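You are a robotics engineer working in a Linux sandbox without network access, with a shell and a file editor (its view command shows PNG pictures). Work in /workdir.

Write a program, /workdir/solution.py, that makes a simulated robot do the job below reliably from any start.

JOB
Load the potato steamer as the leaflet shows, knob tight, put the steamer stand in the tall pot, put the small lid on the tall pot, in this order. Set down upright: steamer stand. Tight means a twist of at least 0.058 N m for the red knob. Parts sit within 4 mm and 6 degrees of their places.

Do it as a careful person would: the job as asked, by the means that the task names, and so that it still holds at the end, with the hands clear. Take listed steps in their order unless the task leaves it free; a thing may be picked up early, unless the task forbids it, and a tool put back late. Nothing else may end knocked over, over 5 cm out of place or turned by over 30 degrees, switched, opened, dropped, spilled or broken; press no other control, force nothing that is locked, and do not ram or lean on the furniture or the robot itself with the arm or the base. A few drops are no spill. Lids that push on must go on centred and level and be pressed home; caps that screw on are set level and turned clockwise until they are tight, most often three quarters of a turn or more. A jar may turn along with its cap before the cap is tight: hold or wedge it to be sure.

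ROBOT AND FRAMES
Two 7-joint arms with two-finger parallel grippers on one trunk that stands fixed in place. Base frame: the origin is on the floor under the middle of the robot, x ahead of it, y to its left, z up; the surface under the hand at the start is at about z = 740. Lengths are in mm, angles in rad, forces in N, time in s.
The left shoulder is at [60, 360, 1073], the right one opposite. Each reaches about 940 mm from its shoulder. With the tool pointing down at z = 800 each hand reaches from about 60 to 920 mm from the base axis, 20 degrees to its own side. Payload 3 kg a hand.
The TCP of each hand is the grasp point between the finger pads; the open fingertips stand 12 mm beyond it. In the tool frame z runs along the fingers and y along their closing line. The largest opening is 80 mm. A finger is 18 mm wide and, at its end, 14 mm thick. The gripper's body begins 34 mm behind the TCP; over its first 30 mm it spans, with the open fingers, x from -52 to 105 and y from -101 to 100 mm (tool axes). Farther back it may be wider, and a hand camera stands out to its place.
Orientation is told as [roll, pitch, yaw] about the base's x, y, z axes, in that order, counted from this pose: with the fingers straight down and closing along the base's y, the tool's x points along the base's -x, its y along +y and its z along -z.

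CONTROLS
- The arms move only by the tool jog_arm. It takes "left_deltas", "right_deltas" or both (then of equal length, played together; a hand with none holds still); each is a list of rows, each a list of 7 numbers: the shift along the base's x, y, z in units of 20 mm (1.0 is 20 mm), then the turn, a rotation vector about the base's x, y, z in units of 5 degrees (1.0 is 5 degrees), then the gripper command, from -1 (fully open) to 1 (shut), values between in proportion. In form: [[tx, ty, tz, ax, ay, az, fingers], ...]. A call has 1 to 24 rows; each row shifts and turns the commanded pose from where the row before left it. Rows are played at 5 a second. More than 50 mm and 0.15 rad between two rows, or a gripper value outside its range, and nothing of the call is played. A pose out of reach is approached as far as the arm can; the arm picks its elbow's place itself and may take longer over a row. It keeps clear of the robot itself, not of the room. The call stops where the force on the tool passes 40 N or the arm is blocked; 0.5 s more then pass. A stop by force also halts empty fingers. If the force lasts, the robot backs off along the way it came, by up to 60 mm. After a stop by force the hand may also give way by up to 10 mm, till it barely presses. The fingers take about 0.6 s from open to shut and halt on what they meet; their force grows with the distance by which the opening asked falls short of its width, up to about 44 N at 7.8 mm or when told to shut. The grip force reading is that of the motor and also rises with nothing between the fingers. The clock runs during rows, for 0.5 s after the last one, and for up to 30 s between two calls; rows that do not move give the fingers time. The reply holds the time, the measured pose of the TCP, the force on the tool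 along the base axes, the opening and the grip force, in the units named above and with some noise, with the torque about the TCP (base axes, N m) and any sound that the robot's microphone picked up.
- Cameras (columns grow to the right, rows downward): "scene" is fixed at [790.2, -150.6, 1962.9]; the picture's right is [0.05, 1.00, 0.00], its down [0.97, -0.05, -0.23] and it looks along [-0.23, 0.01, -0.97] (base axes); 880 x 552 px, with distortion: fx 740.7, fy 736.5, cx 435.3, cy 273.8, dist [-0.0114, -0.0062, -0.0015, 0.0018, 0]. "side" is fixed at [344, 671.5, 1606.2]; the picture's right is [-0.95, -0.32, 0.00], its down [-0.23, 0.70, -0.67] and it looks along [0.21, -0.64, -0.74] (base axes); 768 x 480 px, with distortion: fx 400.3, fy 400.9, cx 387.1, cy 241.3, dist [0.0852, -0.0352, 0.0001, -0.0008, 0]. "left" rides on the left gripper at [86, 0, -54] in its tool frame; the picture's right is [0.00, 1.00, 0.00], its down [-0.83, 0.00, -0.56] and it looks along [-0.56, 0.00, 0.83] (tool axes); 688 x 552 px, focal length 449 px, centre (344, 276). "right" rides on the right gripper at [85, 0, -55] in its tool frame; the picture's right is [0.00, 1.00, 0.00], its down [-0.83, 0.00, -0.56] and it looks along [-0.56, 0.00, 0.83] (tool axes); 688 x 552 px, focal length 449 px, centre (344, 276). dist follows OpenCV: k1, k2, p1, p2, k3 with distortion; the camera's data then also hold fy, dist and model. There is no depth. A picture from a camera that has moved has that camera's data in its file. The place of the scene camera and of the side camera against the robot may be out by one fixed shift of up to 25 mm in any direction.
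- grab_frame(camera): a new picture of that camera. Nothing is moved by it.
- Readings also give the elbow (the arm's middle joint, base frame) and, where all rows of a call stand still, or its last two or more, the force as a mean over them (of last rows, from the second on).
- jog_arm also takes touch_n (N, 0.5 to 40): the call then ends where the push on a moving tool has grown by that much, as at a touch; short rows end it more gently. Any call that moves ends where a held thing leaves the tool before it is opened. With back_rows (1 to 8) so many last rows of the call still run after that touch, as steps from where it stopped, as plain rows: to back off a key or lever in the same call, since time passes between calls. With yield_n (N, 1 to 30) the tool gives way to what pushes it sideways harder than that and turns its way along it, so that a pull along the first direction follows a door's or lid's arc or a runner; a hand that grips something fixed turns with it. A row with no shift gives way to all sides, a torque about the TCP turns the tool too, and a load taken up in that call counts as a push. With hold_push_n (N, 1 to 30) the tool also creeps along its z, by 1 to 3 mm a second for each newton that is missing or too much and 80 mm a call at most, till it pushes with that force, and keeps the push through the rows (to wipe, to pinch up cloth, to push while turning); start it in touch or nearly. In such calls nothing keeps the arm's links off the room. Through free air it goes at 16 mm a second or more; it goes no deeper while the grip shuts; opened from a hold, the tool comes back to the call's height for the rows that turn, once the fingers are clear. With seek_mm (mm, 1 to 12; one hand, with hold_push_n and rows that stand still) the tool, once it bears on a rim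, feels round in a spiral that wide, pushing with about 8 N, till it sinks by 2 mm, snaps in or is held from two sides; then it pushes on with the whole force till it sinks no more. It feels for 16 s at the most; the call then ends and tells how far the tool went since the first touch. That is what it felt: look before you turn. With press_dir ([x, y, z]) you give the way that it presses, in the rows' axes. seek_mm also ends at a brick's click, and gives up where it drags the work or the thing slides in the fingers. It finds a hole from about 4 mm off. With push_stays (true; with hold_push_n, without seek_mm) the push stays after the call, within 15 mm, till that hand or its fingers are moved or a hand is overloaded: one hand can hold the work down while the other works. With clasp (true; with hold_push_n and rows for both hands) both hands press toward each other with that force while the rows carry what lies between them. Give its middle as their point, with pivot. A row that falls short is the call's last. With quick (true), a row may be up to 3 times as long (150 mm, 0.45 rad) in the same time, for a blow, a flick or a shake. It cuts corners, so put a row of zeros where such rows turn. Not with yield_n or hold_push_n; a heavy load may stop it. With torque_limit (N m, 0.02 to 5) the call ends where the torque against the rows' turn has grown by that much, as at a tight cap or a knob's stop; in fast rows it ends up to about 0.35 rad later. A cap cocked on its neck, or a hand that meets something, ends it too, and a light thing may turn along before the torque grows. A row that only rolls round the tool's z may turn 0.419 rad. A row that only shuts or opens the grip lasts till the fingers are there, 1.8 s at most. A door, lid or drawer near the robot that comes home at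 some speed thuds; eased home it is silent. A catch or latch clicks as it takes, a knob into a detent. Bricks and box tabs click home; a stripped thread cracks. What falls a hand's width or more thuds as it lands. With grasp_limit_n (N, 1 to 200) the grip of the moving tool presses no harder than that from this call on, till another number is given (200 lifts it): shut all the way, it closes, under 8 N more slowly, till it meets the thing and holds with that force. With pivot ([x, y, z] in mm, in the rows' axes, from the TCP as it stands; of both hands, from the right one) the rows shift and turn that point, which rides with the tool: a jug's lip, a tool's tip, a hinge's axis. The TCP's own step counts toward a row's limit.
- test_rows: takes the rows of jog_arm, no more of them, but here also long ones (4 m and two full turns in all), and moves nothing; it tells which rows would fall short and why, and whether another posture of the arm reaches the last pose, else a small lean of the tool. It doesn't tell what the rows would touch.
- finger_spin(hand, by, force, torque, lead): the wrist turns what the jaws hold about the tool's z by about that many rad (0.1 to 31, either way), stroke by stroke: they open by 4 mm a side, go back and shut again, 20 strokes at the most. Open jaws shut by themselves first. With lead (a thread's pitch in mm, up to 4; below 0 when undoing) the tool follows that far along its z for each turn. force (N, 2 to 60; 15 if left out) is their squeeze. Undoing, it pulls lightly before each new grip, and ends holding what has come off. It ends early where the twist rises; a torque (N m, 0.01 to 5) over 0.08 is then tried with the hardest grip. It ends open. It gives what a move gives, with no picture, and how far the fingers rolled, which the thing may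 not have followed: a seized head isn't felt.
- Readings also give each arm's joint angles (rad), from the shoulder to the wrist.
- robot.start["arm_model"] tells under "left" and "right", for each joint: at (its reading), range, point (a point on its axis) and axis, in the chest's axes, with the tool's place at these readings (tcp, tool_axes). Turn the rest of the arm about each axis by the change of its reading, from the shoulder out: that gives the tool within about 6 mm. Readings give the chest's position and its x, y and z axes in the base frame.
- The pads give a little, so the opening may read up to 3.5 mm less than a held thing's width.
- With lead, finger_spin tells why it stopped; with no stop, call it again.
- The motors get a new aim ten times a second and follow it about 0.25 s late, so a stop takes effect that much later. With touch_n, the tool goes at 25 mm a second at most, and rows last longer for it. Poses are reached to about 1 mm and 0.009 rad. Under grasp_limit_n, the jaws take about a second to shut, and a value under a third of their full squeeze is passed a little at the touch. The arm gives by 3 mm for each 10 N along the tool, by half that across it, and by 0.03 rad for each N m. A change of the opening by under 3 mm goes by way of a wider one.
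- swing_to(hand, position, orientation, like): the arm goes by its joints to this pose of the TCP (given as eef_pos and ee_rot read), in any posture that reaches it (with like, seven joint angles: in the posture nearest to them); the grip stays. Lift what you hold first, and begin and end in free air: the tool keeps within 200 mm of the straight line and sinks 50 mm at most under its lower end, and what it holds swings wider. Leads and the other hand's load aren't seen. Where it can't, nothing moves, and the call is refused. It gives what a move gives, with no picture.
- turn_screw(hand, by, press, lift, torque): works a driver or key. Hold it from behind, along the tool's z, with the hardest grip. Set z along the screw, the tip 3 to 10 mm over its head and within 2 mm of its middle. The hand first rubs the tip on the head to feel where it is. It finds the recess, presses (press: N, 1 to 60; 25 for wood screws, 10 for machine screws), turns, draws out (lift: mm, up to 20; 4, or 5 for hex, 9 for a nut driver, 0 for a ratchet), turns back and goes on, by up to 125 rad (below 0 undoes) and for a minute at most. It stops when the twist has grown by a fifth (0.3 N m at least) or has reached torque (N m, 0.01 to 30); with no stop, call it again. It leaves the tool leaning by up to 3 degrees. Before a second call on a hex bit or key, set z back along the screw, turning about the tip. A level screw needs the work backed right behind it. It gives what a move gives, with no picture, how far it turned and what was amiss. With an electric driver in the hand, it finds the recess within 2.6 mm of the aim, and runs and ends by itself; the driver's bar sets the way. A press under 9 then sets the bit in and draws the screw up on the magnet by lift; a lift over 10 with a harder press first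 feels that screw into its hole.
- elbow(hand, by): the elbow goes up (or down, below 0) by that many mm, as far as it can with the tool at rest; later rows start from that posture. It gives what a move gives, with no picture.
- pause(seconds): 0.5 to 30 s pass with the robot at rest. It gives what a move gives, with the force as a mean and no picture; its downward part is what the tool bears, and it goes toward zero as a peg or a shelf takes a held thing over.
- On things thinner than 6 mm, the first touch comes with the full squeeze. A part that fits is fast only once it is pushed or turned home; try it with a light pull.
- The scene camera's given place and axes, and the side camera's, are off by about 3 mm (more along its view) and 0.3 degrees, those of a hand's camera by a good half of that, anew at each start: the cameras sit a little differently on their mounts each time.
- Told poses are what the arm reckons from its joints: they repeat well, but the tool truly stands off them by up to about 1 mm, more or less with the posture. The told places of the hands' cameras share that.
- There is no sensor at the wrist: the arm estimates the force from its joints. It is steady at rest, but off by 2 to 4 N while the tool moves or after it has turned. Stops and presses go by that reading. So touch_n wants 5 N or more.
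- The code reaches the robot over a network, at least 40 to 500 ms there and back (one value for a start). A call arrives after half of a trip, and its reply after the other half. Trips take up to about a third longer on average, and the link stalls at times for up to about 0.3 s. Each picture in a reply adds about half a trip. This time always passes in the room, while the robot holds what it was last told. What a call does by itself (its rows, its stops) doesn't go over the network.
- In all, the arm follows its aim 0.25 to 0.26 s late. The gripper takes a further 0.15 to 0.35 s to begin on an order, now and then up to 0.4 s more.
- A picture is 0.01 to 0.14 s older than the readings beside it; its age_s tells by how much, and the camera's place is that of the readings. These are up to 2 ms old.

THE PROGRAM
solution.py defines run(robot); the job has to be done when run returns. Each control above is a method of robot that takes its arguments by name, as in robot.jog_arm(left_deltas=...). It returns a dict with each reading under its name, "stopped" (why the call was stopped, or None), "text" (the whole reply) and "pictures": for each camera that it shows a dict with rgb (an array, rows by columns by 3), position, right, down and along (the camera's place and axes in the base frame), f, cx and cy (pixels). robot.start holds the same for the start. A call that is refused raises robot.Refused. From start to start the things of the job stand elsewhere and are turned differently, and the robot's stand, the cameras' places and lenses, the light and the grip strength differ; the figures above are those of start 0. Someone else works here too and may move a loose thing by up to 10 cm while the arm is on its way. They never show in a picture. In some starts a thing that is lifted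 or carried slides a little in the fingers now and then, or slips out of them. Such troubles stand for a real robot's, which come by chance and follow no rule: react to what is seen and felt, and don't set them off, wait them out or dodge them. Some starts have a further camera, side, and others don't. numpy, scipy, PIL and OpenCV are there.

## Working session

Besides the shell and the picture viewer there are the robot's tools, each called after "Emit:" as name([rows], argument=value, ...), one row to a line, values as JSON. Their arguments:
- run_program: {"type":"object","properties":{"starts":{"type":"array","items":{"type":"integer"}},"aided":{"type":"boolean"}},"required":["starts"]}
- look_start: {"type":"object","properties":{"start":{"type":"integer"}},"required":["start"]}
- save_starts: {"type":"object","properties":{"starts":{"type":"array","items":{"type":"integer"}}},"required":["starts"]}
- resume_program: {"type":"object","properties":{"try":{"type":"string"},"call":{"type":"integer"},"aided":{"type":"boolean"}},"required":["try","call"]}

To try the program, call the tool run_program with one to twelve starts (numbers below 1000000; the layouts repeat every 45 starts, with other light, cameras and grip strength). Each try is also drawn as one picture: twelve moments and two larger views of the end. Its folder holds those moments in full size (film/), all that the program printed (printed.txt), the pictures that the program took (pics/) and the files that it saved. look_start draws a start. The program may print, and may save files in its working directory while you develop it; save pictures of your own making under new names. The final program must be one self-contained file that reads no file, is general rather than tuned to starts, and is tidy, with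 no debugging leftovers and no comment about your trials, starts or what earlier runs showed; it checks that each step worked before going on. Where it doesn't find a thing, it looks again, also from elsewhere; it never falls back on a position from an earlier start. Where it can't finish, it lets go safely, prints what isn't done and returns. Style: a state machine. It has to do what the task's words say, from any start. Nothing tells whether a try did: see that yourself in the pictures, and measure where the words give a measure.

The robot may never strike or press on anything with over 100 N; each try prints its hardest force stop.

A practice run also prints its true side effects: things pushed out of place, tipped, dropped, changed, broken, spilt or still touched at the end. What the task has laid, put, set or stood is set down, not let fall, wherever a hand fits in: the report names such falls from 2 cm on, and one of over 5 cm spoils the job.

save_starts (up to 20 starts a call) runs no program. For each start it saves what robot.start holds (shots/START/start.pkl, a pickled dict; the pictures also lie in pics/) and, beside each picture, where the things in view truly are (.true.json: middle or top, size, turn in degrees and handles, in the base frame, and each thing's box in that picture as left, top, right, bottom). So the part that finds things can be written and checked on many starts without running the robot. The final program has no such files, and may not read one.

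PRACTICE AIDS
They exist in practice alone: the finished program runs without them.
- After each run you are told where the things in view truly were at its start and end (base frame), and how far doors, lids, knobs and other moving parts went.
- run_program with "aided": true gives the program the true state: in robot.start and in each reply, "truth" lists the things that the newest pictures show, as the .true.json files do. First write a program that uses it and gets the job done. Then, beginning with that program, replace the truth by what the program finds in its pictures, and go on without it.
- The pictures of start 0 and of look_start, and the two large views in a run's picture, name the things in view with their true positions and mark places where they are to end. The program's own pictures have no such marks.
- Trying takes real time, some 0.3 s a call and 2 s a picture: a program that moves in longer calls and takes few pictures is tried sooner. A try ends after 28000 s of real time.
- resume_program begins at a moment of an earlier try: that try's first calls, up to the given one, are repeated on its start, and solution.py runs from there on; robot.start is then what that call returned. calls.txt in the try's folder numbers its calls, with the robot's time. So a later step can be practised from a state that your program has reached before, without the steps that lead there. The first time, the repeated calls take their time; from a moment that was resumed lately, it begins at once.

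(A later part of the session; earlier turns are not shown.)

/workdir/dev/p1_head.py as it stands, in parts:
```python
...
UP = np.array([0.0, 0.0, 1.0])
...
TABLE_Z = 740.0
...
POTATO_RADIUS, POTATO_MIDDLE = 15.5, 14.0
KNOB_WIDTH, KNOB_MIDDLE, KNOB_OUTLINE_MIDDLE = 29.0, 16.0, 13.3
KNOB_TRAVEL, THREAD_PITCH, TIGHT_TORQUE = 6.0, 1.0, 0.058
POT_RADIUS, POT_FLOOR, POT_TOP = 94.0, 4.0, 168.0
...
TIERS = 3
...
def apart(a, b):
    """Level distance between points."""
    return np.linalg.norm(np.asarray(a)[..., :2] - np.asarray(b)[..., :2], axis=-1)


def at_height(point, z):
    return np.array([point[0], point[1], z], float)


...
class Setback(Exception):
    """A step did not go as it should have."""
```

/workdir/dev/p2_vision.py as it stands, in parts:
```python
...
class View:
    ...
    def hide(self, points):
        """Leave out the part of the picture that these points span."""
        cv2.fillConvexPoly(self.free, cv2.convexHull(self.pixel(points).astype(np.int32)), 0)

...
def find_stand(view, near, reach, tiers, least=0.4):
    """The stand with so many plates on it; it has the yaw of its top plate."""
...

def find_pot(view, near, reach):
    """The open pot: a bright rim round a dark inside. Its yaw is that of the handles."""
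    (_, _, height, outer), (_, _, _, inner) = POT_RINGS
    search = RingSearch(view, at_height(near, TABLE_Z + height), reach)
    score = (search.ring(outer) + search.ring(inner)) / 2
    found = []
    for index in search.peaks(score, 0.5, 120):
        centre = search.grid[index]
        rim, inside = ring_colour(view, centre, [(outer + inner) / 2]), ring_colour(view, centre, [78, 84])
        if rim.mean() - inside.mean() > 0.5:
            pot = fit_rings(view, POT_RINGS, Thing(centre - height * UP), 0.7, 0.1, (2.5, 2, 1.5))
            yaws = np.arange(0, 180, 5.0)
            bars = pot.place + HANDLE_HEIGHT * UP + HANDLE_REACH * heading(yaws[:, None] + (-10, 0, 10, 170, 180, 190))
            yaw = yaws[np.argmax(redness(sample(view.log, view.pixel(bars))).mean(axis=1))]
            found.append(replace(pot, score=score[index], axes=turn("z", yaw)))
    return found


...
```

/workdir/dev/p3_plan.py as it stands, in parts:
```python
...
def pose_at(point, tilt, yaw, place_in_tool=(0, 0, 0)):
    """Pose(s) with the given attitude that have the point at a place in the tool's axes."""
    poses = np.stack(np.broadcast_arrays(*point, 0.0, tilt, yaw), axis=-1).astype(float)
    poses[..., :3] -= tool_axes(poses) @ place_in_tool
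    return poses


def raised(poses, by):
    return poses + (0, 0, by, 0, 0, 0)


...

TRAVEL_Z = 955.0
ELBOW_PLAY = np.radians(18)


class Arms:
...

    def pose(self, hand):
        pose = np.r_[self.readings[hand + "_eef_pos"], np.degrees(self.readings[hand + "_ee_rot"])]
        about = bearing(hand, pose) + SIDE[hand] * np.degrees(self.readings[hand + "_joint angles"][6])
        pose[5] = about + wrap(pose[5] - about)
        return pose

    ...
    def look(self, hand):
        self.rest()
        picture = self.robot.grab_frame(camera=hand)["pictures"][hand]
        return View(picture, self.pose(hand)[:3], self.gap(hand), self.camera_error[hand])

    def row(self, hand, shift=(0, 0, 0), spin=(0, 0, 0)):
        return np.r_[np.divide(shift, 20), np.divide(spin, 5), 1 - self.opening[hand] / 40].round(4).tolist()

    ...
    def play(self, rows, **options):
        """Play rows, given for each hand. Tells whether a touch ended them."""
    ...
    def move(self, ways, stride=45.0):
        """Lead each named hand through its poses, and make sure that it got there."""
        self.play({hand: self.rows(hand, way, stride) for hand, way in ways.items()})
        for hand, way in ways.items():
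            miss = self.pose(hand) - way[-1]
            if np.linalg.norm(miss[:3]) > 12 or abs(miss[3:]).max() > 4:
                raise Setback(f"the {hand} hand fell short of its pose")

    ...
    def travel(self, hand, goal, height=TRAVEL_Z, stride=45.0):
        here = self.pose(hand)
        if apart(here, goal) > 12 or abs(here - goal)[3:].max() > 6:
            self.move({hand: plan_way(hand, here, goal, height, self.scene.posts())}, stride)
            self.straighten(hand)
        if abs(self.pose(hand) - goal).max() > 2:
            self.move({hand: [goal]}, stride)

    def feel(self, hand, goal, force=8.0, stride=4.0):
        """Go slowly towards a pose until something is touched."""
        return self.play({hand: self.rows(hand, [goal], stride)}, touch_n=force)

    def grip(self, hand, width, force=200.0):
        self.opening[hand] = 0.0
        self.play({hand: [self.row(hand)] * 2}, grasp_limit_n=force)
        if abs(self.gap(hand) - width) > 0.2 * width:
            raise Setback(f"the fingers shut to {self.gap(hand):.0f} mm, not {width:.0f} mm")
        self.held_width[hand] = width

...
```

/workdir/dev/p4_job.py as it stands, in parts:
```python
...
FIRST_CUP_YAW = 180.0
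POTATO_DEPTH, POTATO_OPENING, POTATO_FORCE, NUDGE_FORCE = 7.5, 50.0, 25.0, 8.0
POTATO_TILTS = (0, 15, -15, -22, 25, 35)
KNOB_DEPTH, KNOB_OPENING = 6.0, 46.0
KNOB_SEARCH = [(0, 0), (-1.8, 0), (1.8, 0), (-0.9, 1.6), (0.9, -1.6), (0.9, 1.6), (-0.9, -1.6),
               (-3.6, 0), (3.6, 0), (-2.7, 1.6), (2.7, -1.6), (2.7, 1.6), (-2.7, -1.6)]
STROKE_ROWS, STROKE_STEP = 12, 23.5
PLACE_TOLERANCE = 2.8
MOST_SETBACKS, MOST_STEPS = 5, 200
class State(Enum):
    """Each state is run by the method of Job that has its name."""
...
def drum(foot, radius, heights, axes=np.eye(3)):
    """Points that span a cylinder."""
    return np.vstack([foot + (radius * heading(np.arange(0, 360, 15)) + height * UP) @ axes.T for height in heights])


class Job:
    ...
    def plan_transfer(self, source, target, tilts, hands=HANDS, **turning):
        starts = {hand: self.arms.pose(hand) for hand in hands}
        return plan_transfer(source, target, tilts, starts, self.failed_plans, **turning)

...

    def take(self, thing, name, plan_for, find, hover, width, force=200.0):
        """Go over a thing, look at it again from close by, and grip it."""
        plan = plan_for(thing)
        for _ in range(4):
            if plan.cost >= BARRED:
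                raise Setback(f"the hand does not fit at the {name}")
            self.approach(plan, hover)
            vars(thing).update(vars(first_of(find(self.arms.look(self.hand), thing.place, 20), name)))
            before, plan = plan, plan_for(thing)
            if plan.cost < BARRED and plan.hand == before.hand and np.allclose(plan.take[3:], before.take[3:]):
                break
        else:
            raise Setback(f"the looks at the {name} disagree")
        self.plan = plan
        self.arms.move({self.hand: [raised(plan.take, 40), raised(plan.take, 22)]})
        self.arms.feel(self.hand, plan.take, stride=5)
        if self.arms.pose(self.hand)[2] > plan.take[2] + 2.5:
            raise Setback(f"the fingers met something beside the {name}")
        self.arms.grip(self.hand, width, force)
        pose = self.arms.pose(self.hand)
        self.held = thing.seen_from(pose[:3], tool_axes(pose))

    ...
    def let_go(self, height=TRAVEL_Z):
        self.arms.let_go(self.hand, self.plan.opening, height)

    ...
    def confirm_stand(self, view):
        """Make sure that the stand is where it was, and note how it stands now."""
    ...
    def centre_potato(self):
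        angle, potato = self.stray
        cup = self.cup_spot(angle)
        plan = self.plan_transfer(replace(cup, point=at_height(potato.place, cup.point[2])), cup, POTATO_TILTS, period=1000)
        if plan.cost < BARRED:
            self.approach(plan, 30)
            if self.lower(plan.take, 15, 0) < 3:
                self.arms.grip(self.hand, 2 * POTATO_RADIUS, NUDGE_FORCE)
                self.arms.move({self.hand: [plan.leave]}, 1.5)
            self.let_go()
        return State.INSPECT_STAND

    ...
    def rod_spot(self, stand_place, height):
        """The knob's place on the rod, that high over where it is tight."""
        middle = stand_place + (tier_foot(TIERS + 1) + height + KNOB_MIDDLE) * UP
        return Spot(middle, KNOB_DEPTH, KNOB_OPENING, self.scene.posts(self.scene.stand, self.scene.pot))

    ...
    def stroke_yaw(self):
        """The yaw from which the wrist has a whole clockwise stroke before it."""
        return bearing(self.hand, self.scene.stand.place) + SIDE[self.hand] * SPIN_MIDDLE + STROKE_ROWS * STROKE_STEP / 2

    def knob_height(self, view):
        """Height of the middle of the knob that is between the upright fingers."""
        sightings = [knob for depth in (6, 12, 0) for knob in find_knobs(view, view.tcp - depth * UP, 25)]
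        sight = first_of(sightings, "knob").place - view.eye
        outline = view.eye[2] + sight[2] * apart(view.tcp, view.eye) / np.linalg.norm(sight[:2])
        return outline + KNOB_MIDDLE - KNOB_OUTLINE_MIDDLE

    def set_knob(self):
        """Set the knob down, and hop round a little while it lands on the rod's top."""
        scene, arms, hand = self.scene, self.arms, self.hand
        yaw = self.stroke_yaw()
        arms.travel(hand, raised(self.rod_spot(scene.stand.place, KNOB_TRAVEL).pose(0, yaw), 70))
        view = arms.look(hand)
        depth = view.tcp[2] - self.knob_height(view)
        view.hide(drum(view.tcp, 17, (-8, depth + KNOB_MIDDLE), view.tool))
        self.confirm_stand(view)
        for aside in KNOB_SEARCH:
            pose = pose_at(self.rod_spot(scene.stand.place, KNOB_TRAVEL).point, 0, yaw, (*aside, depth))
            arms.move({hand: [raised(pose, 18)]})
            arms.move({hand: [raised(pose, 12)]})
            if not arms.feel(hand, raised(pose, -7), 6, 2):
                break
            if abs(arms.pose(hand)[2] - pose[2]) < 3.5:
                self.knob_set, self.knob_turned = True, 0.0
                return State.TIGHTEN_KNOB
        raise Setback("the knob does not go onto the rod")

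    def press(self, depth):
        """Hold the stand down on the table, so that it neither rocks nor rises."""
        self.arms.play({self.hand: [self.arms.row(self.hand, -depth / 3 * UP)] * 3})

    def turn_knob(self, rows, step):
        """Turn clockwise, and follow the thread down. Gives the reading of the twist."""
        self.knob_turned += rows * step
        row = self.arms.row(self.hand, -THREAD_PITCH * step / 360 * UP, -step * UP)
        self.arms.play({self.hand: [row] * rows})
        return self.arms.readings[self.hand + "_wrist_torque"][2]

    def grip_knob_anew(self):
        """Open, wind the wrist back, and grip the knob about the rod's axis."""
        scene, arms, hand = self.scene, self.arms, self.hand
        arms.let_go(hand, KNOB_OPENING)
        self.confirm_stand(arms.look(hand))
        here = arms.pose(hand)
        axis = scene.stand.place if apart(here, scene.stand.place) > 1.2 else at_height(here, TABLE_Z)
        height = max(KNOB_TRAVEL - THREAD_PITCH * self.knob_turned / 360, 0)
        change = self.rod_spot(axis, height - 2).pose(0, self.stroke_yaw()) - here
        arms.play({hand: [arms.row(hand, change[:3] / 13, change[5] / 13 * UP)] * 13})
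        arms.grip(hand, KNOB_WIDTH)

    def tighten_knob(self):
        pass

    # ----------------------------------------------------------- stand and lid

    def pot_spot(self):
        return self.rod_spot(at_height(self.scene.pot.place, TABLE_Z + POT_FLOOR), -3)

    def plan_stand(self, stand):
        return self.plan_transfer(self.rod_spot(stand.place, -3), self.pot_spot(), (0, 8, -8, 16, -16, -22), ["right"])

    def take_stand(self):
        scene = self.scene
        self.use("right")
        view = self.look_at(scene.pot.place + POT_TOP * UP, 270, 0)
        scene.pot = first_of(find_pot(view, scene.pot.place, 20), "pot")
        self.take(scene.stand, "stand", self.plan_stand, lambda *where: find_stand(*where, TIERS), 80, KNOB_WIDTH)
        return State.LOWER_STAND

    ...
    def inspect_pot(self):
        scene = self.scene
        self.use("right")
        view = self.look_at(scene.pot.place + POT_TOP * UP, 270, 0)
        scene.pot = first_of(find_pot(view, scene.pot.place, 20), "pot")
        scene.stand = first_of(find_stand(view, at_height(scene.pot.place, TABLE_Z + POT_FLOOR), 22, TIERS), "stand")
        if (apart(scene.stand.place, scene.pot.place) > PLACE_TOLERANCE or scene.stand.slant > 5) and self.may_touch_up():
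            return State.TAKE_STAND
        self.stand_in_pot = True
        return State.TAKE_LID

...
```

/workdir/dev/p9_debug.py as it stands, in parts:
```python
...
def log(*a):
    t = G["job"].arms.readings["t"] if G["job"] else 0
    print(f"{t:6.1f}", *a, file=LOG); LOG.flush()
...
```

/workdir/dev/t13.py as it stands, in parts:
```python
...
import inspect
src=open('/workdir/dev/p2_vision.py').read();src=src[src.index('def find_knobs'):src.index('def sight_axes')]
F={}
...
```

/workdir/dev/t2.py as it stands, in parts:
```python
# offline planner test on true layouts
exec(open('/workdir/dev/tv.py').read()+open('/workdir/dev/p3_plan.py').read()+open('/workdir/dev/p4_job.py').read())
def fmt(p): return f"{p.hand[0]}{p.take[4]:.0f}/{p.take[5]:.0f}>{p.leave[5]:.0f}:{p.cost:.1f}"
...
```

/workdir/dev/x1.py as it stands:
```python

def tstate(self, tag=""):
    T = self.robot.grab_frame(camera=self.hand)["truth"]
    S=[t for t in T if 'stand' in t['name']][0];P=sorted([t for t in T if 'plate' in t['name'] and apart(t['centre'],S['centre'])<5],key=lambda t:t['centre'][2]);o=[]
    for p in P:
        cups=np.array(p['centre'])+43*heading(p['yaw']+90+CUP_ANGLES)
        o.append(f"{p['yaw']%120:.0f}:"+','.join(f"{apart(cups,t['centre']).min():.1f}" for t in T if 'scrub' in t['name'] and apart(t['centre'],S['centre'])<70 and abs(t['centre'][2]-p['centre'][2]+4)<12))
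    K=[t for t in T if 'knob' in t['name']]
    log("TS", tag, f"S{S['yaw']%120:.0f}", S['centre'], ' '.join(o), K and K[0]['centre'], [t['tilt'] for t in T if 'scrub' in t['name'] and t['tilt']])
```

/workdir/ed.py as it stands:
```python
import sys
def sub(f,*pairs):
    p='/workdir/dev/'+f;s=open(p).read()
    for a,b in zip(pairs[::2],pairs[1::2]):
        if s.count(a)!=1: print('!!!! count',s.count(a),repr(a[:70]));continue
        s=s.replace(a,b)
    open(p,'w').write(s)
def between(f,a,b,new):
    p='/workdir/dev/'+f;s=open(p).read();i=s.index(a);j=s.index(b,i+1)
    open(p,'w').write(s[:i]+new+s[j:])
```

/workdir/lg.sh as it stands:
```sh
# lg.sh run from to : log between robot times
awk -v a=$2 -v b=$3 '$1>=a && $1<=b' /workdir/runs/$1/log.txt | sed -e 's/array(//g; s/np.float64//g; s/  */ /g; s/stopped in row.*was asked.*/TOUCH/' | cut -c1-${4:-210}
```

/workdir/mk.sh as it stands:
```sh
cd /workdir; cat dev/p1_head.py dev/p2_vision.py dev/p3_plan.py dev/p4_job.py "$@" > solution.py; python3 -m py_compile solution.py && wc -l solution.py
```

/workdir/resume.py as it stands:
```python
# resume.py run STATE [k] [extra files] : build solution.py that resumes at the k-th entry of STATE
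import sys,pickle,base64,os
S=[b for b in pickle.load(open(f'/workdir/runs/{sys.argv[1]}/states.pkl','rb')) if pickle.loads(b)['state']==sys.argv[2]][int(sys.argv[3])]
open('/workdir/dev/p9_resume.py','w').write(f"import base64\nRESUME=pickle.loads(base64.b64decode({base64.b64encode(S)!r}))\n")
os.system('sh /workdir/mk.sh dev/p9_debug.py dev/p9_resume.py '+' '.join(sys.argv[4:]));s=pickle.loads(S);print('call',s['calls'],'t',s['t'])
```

```bash
cd /workdir && sh lg.sh 016_start10 0 9999 190 | grep "TS\|!!"; sh lg.sh 016_start10 445 470 150 | grep -v "TS\|truth\|look"
```

```text
 445.6 TS start S77 [497.0, 46.0, 820.0] 90:0.9 89:0.4 89:1.2,1.0,0.9 [497.0, 46.0, 906.0] []
 447.4 TS pressed S76 [497.0, 46.0, 820.0] 90:1.8 88:1.3 88:1.8,1.1,0.6 [497.0, 46.0, 906.0] []
 456.9 TS regrip S76 [498.0, 46.0, 820.0] 90:1.8 88:0.8 88:1.8,0.5,0.6 [498.0, 46.0, 906.0] []
 461.9 TS stroke S74 [499.0, 47.0, 820.0] 88:2.0 86:0.4 87:1.6,1.3,0.6 [499.0, 47.0, 905.0] []
 471.6 TS regrip S74 [499.0, 47.0, 820.0] 88:2.0 86:0.4 86:2.2,1.1,0.4 [498.0, 47.0, 905.0] []
 476.6 TS stroke S74 [499.0, 47.0, 819.0] 88:2.0 86:0.4 86:2.2,0.1,0.4 [499.0, 47.0, 904.0] []
 486.6 TS regrip S74 [499.0, 47.0, 819.0] 88:2.0 86:0.4 86:1.2,1.1,0.4 [499.0, 47.0, 904.0] []
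 491.7 TS stroke S73 [499.0, 47.0, 819.0] 87:1.8 85:1.0 85:0.8,1.4,1.0 [499.0, 47.0, 903.0] []
 501.6 TS regrip S73 [499.0, 47.0, 820.0] 87:1.8 85:1.3 85:1.8,0.8,0.8 [499.0, 47.0, 903.0] []
 506.9 TS stroke S73 [499.0, 47.0, 820.0] 87:1.8 85:1.0 85:1.3,1.4,0.7 [499.0, 47.0, 902.0] []
 516.8 TS regrip S73 [499.0, 47.0, 820.0] 87:1.8 85:1.3 85:1.8,0.3,0.4 [499.0, 47.0, 902.0] []
 521.9 TS stroke S73 [499.0, 47.0, 819.0] 87:1.8 85:1.0 85:1.8,0.8,0.4 [499.0, 47.0, 902.0] []
 531.7 TS regrip S73 [499.0, 47.0, 819.0] 87:1.8 85:1.0 85:0.8,1.2,0.4 [499.0, 47.0, 902.0] []
 536.7 TS stroke S73 [499.0, 47.0, 819.0] 86:1.4 85:1.0 85:1.3,1.2,0.4 [499.0, 47.0, 901.0] []
 546.7 TS regrip S73 [499.0, 47.0, 820.0] 86:1.4 85:1.0 85:2.1,0.3,1.4 [499.0, 47.0, 901.0] []
 551.7 TS stroke S72 [499.0, 47.0, 819.0] 86:2.4 85:0.2 85:1.3,1.2,0.4 [499.0, 47.0, 900.0] []
 562.6 TS regrip S72 [499.0, 47.0, 820.0] 86:2.5 85:1.0 85:1.3,0.3,2.9 [499.0, 47.0, 900.0] [10]
 569.9 TS slow 2165.5 0.17 0.2 0.4 S72 [499.0, 46.0, 819.0] 86:1.6 84:0.9 84:0.6,1.3,2.3 [499.0, 46.0, 899.0] [10]
 573.9 TS slow 2173.0 -0.07 -0.06 0.1 S72 [499.0, 46.0, 819.0] 86:1.6 84:0.9 84:0.6,1.3,2.3 [499.0, 46.0, 899.0] [10]
 578.0 TS slow 2180.5 0.01 -0.04 0.3 S72 [499.0, 46.0, 819.0] 86:1.6 84:0.9 84:1.7,0.5,2.8 [499.0, 46.0, 899.0] [10]
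 582.1 TS slow 2188.0 0.24 0.21 0.3 S72 [499.0, 46.0, 819.0] 86:1.6 84:0.9 84:1.7,0.5,2.8 [499.0, 46.0, 899.0] [10]
 586.2 TS slow 2195.5 0.13 0.09 0.3 S72 [499.0, 46.0, 820.0] 85:1.0 84:0.9 84:1.7,0.5,2.8 [499.0, 46.0, 899.0] [10]
 590.3 TS slow 2203.0 0.29 0.25 0.1 S72 [499.0, 46.0, 820.0] 85:2.0 83:1.4 83:1.3,1.3,2.9 [499.0, 46.0, 899.0] [10]
 594.4 TS slow 2210.5 0.41 0.34 0.2 S71 [498.0, 46.0, 820.0] 84:1.8 83:0.9 83:1.3,0.4,2.7 [498.0, 46.0, 899.0] [10]
 598.5 TS slow 2218.0 0.46 0.32 0.2 S71 [498.0, 46.0, 819.0] 84:1.8 83:0.5 82:1.9,0.4,3.5 [498.0, 46.0, 899.0] [10]
 602.6 TS slow 2225.5 0.43 0.31 -0.5 S71 [498.0, 46.0, 819.0] 84:1.8 82:0.9 82:1.9,0.4,3.5 [498.0, 46.0, 899.0] [10]
 606.7 TS slow 2233.0 0.52 0.4 2.6 S68 [497.0, 46.0, 819.0] 82:2.4 80:0.7 80:1.4,0.6,3.1 [497.0, 46.0, 899.0] [10]
 610.9 TS slow 2240.5 0.31 0.21 1.2 S68 [497.0, 46.0, 819.0] 81:0.9 79:1.1 79:2.0,0.3,3.1 [497.0, 46.0, 899.0] [10]
 614.9 TS slow 2248.0 0.48 0.33 2.1 S65 [497.0, 47.0, 819.0] 79:1.3 77:1.0 77:1.0,0.7,2.3 [497.0, 47.0, 899.0] [10]
 619.1 TS slow 2255.5 0.17 0.18 3.7 S62 [498.0, 47.0, 819.0] 75:2.5 73:0.3 73:1.3,0.4,3.7 [498.0, 47.0, 899.0] [10]
 623.1 TS slow 2263.0 0.43 0.3 4.7 S57 [497.0, 47.0, 819.0] 71:2.2 69:1.7 69:0.6,0.9,2.7 [497.0, 47.0, 899.0] [10]
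 627.7 TS 0.17
 628.9 TS 0.19
 630.2 TS 0.17
 630.2 TS end S57 [497.0, 47.0, 819.0] 71:2.2 69:1.7 69:0.6,0.9,2.7 [497.0, 47.0, 899.0] [10]
 445.6 == TIGHTEN_KNOB (3, 0, False, False)
 447.4 press l 3 [494.3 42.3 914.7 0.1 -0.3 60.2] F [-2.0, 1.3, 6.8] -0.17 gap 29.1 19.7 [ 1 14 36 129 -13 41 106] 
 450.1 let_go l 3 [494.4 42.6 914.6 0.1 -0.2 60.2] F [0.6, -1.7, 1.7] -0.16 gap 45.9 0.1 [ 1 14 36 129 -13 40 105] 
 451.4 find_plates [497.1 45.4 844. ] [([497.4, 46. , 842.5]), 0.59, (58.1), (0.3), 'err', [-0.6, -0. ]))]
 455.3 grip_knob_anew l 13 [498.2 45.6 910.5 0.1 -0.2 60.7] F [1.4, -1.4, 1.1] -0.09 gap 45.9 0.0 [ 1 15 35 129 -13 40 106] 
 456.9 grip l 2 [497.8 45.8 910.4 0. -0.2 60.7] F [-0.1, -1.1, 1.0] -0.11 gap 29.1 19.9 [ 1 15 35 129 -13 40 106] 
 458.8 press l 3 [497.7 45.7 910.3 0. -0.2 60.7] F [-2.3, 1.0, 10.1] -0.1 gap 29.1 19.4 [ 1 15 35 129 -13 40 106] 
 461.9 turn_knob l 12 [ 498.2 45.9 909.5 -0.1 0.1 -221.4] F [1.5, 3.6, 22.9] 0.18 gap 29.1 19.7 [ -37 45 77 125 -55 57 -150] 
 464.6 let_go l 3 [ 498.2 46.2 909.5 0. 0.1 -221.3] F [1.5, 1.2, 12.5] 0.2 gap 46.2 0.0 [ -37 45 77 125 -55 57 -150] 
 465.9 find_plates [497.4 46. 844. ] [([498.9, 46. , 842.9]), 0.63, (56.8), (0.3), 'err', [-0.1, -1. ]))]
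 469.8 grip_knob_anew l 13 [497. 46. 906.3 0.1 0. 60.7] F [2.3, 0.5, 1.2] -0.01 gap 46.2 0.1 [ 3 15 33 129 -13 39 105] 
```

```bash
cd /workdir && cat > /tmp/a.py <<'EOF'
import sys; sys.path.insert(0,'/workdir')
from ed import *
between('p4_job.py','    def set_knob(self','    # ----------------------------------------------------------- stand and lid','''    def set_knob(self):
        """Set the knob down, and hop round a little while it lands on the rod's top."""
        scene, arms, hand = self.scene, self.arms, self.hand
        yaw = self.stroke_yaw()
        arms.travel(hand, raised(self.rod_spot(scene.stand.place, KNOB_TRAVEL).pose(0, yaw), 70))
        view = arms.look(hand)
        in_hand = np.array([self.held.place[0], 0, view.tcp[2] - self.knob_height(view)])
        view.hide(drum(view.tcp, 17, (-8, in_hand[2] + KNOB_MIDDLE), view.tool))
        self.confirm_stand(view)
        for aside in KNOB_SEARCH:
            pose = pose_at(self.rod_spot(scene.stand.place, KNOB_TRAVEL).point, 0, yaw, in_hand + (*aside, 0))
            arms.move({hand: [raised(pose, 18)]})
            arms.move({hand: [raised(pose, 12)]})
            if not arms.feel(hand, raised(pose, -7), 6, 2):
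                break
            if abs(arms.pose(hand)[2] - pose[2]) < 3.5:
                self.press(LIGHT_PRESS)
                self.knob_set, self.knob_turned = True, 0.0
                return State.TIGHTEN_KNOB
        raise Setback("the knob does not go onto the rod")

    def press(self, depth):
        """Grip hard and hold the stand down on the table, so that it neither rocks nor rises."""
        self.arms.play({self.hand: [self.arms.row(self.hand, -depth / 3 * UP)] * 3}, grasp_limit_n=FULL_FORCE)

    def turn_knob(self, rows, step):
        """Turn clockwise, and follow the thread down."""
        self.knob_turned += rows * step
        self.arms.play({self.hand: [self.arms.row(self.hand, -THREAD_PITCH * step / 360 * UP, -step * UP)] * rows})

    def turning_spot(self, stand_place):
        return self.rod_spot(stand_place, max(KNOB_TRAVEL - THREAD_PITCH * self.knob_turned / 360, 0) - 2)

    def plan_turning(self, stand):
        return self.plan_transfer(self.turning_spot(stand.place), self.turning_spot(stand.place), (0,))

    def grip_knob_anew(self, press):
        """Open, wind the wrist back, and grip the knob softly about the rod's axis."""
        scene, arms, hand = self.scene, self.arms, self.hand
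        arms.let_go(hand, KNOB_OPENING)
        self.confirm_stand(arms.look(hand))
        here = arms.pose(hand)
        axis = scene.stand.place if apart(here, scene.stand.place) > 1.2 else at_height(here, TABLE_Z)
        change = self.turning_spot(axis).pose(0, self.stroke_yaw()) - here
        arms.play({hand: [arms.row(hand, change[:3] / 13, change[5] / 13 * UP)] * 13})
        arms.grip(hand, KNOB_WIDTH, SOFT_FORCE)
        self.press(press)

    def snug_knob(self):
        """Turn slowly until the stand has to follow the knob, and let go. Gives the twist that this took."""
        scene, arms, hand = self.scene, self.arms, self.hand
        self.confirm_stand(arms.look(hand))
        yaw, twists = scene.stand.yaw, []
        for _ in range(STROKE_ROWS):
            self.turn_knob(12, STROKE_STEP / 12)
            twist = arms.twist(hand)
            view = arms.look(hand)
            self.confirm_stand(view)
            if yaw - scene.stand.yaw > STROKE_STEP / 5:
                twists.append(twist)
            yaw = scene.stand.yaw
            if len(twists) == 2:
                if self.knob_height(view) > self.rod_spot(scene.stand.place, 3).point[2]:
                    raise Setback("the knob jams before it is down")
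                arms.let_go(hand, KNOB_OPENING)
                return np.mean(twists) - arms.twist(hand)
        return 0.0

    def tighten_knob(self):
        """Run the knob down fast, and turn the rest of the way too slowly to shake the potatoes."""
        if not self.arms.held_width[self.hand]:
            self.take(self.scene.stand, "stand", self.plan_turning, find_full_stand, 80, KNOB_WIDTH, SOFT_FORCE)
        while self.knob_turned + STROKE_ROWS * STROKE_STEP < 360 * KNOB_TRAVEL / THREAD_PITCH:
            self.grip_knob_anew(FIRM_PRESS)
            self.turn_knob(STROKE_ROWS, STROKE_STEP)
        for press in np.linspace(LIGHT_PRESS, FIRM_PRESS, 5):
            self.grip_knob_anew(press)
            twist = self.snug_knob()
            if twist > 1.5 * TIGHT_TORQUE:
                print(f"The knob is tight, with a twist of about {twist:.2f} N m.")
                self.knob_tight = True
                self.let_go()
                return State.INSPECT_STAND
        raise Setback("the knob does not get tight")

''')
sub('p4_job.py','STROKE_ROWS, STROKE_STEP = 12, 23.5\n','STROKE_ROWS, STROKE_STEP = 12, 22.3\nLIGHT_PRESS, FIRM_PRESS = 2.0, 4.0\n',
'POTATO_DEPTH, POTATO_OPENING, POTATO_FORCE, NUDGE_FORCE = 7.5, 50.0, 25.0, 8.0','POTATO_DEPTH, POTATO_OPENING, POTATO_FORCE = 7.5, 50.0, 25.0',
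'2 * POTATO_RADIUS, NUDGE_FORCE','2 * POTATO_RADIUS, SOFT_FORCE',
'lambda *where: find_stand(*where, TIERS)','find_full_stand',
'find_stand(view, at_height(scene.pot.place, TABLE_Z + POT_FLOOR), 22, TIERS)','find_full_stand(view, at_height(scene.pot.place, TABLE_Z + POT_FLOOR), 22)',
'hover, width, force=200.0','hover, width, force=FULL_FORCE')
sub('p2_vision.py','def find_pot(view','def find_full_stand(view, near, reach):\n    return find_stand(view, near, reach, TIERS)\n\n\ndef find_pot(view')
sub('p3_plan.py','TRAVEL_Z = 955.0\n','TRAVEL_Z = 955.0\nSOFT_FORCE, FULL_FORCE = 6.0, 200.0\n','width, force=200.0','width, force=FULL_FORCE',
'''    def pose(self, hand):
        pose = np.r_''','''    def twist(self, hand):
        return self.readings[hand + "_wrist_torque"][2]

    def pose(self, hand):
        pose = np.r_''')
EOF
python3 /tmp/a.py
cat > dev/x2.py <<'EOF'
_t=Job.turn_knob
def t_(self,*a): _t(self,*a); log("TS tw", self.knob_turned, self.arms.twist(self.hand)); tstate(self,"turn")
Job.turn_knob=t_
def ins(self):
    tstate(self,"done")
    self.grip_knob_anew(7)
    for k in range(4): self.turn_knob(6,10); log("TS", self.arms.readings["text"][-200:])
    self.arms.let_go(self.hand,46); log("TS", self.arms.twist(self.hand))
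    self.let_go(); return State.FINISH
Job.inspect_stand=ins
EOF
python3 resume.py 013_start10 TIGHTEN_KNOB 0 dev/x1.py dev/x2.py
```

```text
1704 solution.py
call 237 t 445.6
```

Emit:
resume_program(try="013_start10", call=237, aided=true)

```text
start 10: the program ran to its end; ended at 653 s after 115 calls; force stops 0; side effects: none; picture: runs/017_start10/film.png
truly, at the start (base frame, mm): steamer stand middle [496.0, 46.0, 819.0], turned 77.0 degrees; steaming plate middle [545.0, 420.0, 765.0], turned -87.0 degrees; scrubbed potato middle [514.0, -75.0, 758.0], turned 88.0 degrees; scrubbed potato middle [665.0, 65.0, 754.0], turned 177.0 degrees; scrubbed potato middle [509.0, -178.0, 758.0], turned -178.0 degrees; steaming plate middle [656.0, 255.0, 765.0], turned 102.0 degrees; scrubbed potato middle [656.0, 118.0, 754.0], turned 150.0 degrees; scrubbed potato middle [604.0, 59.0, 754.0], turned 170.0 degrees; scrubbed potato middle [561.0, -180.0, 758.0], turned -37.0 degrees; steaming plate middle [705.0, 429.0, 765.0], turned -87.0 degrees; scrubbed potato middle [617.0, -79.0, 758.0], turned 10.0 degrees; scrubbed potato middle [769.0, 108.0, 754.0], turned 121.0 degrees; scrubbed potato middle [656.0, -10.0, 754.0], turned -154.0 degrees; red knob middle [784.0, 17.0, 753.0], turned 145.0 degrees; tall pot middle [658.0, -415.0, 824.0], turned -62.0 degrees; small lid middle [770.0, -140.0, 771.0], turned -90.0 degrees
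truly, at the end (base frame, mm): steamer stand middle [497.0, 47.0, 819.0], turned -111.0 degrees; steaming plate middle [496.0, 47.0, 823.0], turned 20.0 degrees; scrubbed potato middle [479.0, 86.0, 860.0], turned -29.0 degrees; steaming plate middle [497.0, 47.0, 781.0], turned -98.0 degrees; scrubbed potato middle [542.0, 41.0, 861.0], turned -65.0 degrees; scrubbed potato middle [467.0, 13.0, 860.0], turned -18.0 degrees; scrubbed potato middle [470.0, 12.0, 777.0], turned 106.0 degrees; steaming plate middle [496.0, 47.0, 865.0], turned 140.0 degrees; scrubbed potato middle [470.0, 13.0, 819.0], turned -176.0 degrees; red knob middle [497.0, 47.0, 899.0], turned -29.0 degrees; tall pot middle [658.0, -415.0, 824.0], turned -62.0 degrees; small lid middle [770.0, -140.0, 771.0], turned -90.0 degrees
The knob is tight, with a twist of about 0.19 N m.
Not done: stand not in the pot, lid not on the pot.
```

```bash
cd /workdir && sh lg.sh 017_start10 0 9999 150 | grep "TS\|!!"; sh lg.sh 017_start10 445 470 150 | grep -v "TS\|truth\|look"; grep -i "sound\|crack" runs/017_start10/log.txt | head
```

```text
 459.8 TS tw 267.6 0.23
 459.8 TS turn S76 [497.0, 46.0, 819.0] 90:0.9 88:0.8 88:1.8,1.1,0.6 [497.0, 46.0, 905.0] []
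 475.3 TS tw 535.2 0.11
 475.3 TS turn S76 [497.0, 46.0, 819.0] 90:1.8 88:0.2 88:0.8,2.1,1.0 [497.0, 46.0, 904.0] []
 490.1 TS tw 802.8000000000001 0.11
 490.1 TS turn S76 [497.0, 46.0, 819.0] 90:1.8 88:1.1 88:0.8,2.1,1.0 [497.0, 46.0, 903.0] []
 505.3 TS tw 1070.4 0.08
 505.3 TS turn S76 [497.0, 46.0, 819.0] 90:1.8 88:1.1 88:0.8,1.1,0.6 [497.0, 46.0, 902.0] []
 520.4 TS tw 1338.0 0.19
 520.4 TS turn S76 [497.0, 46.0, 819.0] 90:1.8 88:1.1 88:0.8,2.1,0.6 [497.0, 46.0, 902.0] []
 535.9 TS tw 1605.6 0.16
 535.9 TS turn S76 [497.0, 46.0, 819.0] 90:1.8 88:1.1 88:0.8,2.1,0.6 [497.0, 46.0, 901.0] []
 551.0 TS tw 1873.1999999999998 0.21
 551.0 TS turn S76 [498.0, 46.0, 820.0] 90:1.8 88:1.3 88:0.8,2.1,0.6 [498.0, 46.0, 901.0] []
 566.3 TS tw 2140.7999999999997 0.06
 566.3 TS turn S76 [498.0, 46.0, 820.0] 90:1.8 88:1.3 88:1.8,1.1,0.6 [498.0, 46.0, 900.0] []
 583.6 TS tw 2163.1 0.1
 583.6 TS turn S76 [498.0, 46.0, 819.0] 90:1.8 88:1.3 88:1.1,1.1,2.0 [498.0, 46.0, 899.0] [15]
 589.1 TS tw 2185.4 0.09
 589.1 TS turn S76 [498.0, 46.0, 819.0] 90:1.8 88:1.3 88:1.1,1.1,2.0 [498.0, 46.0, 899.0] [15]
 594.6 TS tw 2207.7000000000003 0.1
 594.6 TS turn S76 [498.0, 46.0, 819.0] 89:1.4 88:1.3 88:1.1,1.1,2.0 [498.0, 46.0, 899.0] [15]
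 600.1 TS tw 2230.0000000000005 0.29
 600.1 TS turn S65 [498.0, 47.0, 819.0] 78:2.1 76:1.3 76:0.7,0.7,2.4 [498.0, 47.0, 899.0] [15]
 605.6 TS tw 2252.3000000000006 0.41
 605.6 TS turn S50 [498.0, 47.0, 819.0] 63:1.6 62:0.5 62:1.1,0.2,2.5 [498.0, 47.0, 899.0] [15]
 612.1 TS done S50 [498.0, 47.0, 819.0] 63:1.6 62:0.5 61:0.2,0.4,2.8 [498.0, 47.0, 899.0] [15]
 625.4 TS tw 2312.3000000000006 0.31
 625.4 TS turn S36 [500.0, 46.0, 819.0] 49:2.0 48:0.9 47:3.8,3.6,2.4 [500.0, 46.0, 899.0] [13, 18, 15]
 625.4 TS bow: [-131.1, -333.9, 1335.8]
 627.8 TS tw 2372.3000000000006 0.15
 627.8 TS turn S113 [499.0, 46.0, 819.0] 6:3.2 4:1.0 4:1.9,4.3,1.4 [499.0, 46.0, 899.0] [15, 20, 15]
 627.8 TS lbow: [-131.1, -333.9, 1335.8]
 630.2 TS tw 2432.3000000000006 0.14
 630.2 TS turn S62 [498.0, 45.0, 820.0] 75:3.2 73:2.0 73:3.6,3.7,2.1 [498.0, 45.0, 899.0] [15, 21, 15]
 630.2 TS 131.1, -333.9, 1335.8]
 632.7 TS tw 2492.3000000000006 0.24
 632.7 TS turn S9 [497.0, 47.0, 820.0] 22:3.3 20:2.8 20:2.7,3.9,1.7 [497.0, 47.0, 899.0] [15, 21, 15]
 632.7 TS ight_elbow: [-131.1, -333.9, 1335.8]
 634.7 TS 0.28
 445.6 == TIGHTEN_KNOB (3, 0, False, False)
 447.4 let_go l 3 [494.5 42.4 914.7 0.3 0.1 60.2] F [0.8, -1.3, 1.0] -0.14 gap 45.9 0.0 [ 1 14 36 129 -12 41 105] 
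 448.7 find_plates [497.1 45.4 844. ] [([496.4, 45.8, 842.7]), 0.58, (58.8), (0.3), 'err', [ 0.4, -0.2]))]
 452.6 grip_knob_anew l 13 [496.9 46. 912.6 0.1 -0.2 53.3] F [0.8, -0.7, 1.6] -0.01 gap 45.9 0.0 [ 0 14 36 129 -13 40 99] 
 455.2 grip l 2 [496.4 46.3 912.7 0.1 -0.2 53.4] F [0.1, 0.0, 2.0] -0.05 gap 29.4 5.6 [ 0 14 36 129 -13 40 98] 
 456.6 press l 3 [496.3 46. 912.5 0. -0.2 53.4] F [-2.4, 1.8, 11.4] -0.1 gap 29.4 19.3 [ 0 14 36 129 -13 40 99] 
 459.8 turn_knob l 12 [ 496.2 45.8 912.2 0.1 0.2 -214.1] F [-1.5, 4.4, 24.9] 0.23 gap 29.4 19.3 [ -37 43 76 126 -53 56 -143] 
 462.9 let_go l 3 [ 496.2 45.9 912.2 0.2 0.2 -214. ] F [1.8, 0.6, 11.3] 0.17 gap 46.2 0.2 [ -37 43 76 126 -53 56 -143] 
 464.2 find_plates [496.4 45.8 844. ] [([497.2, 45.5, 843. ]), 0.57, (58.4), (0.1), 'err', [ 0.2, -0.5]))]
 468.1 grip_knob_anew l 13 [496.5 46. 906.1 0. 0.1 52.9] F [0.8, -1.1, 0.5] -0.01 gap 46.2 0.2 [ 2 15 34 129 -13 39 98] 
```

```bash
cd /workdir && sh mk.sh dev/p9_debug.py
```

```text
1683 solution.py
```

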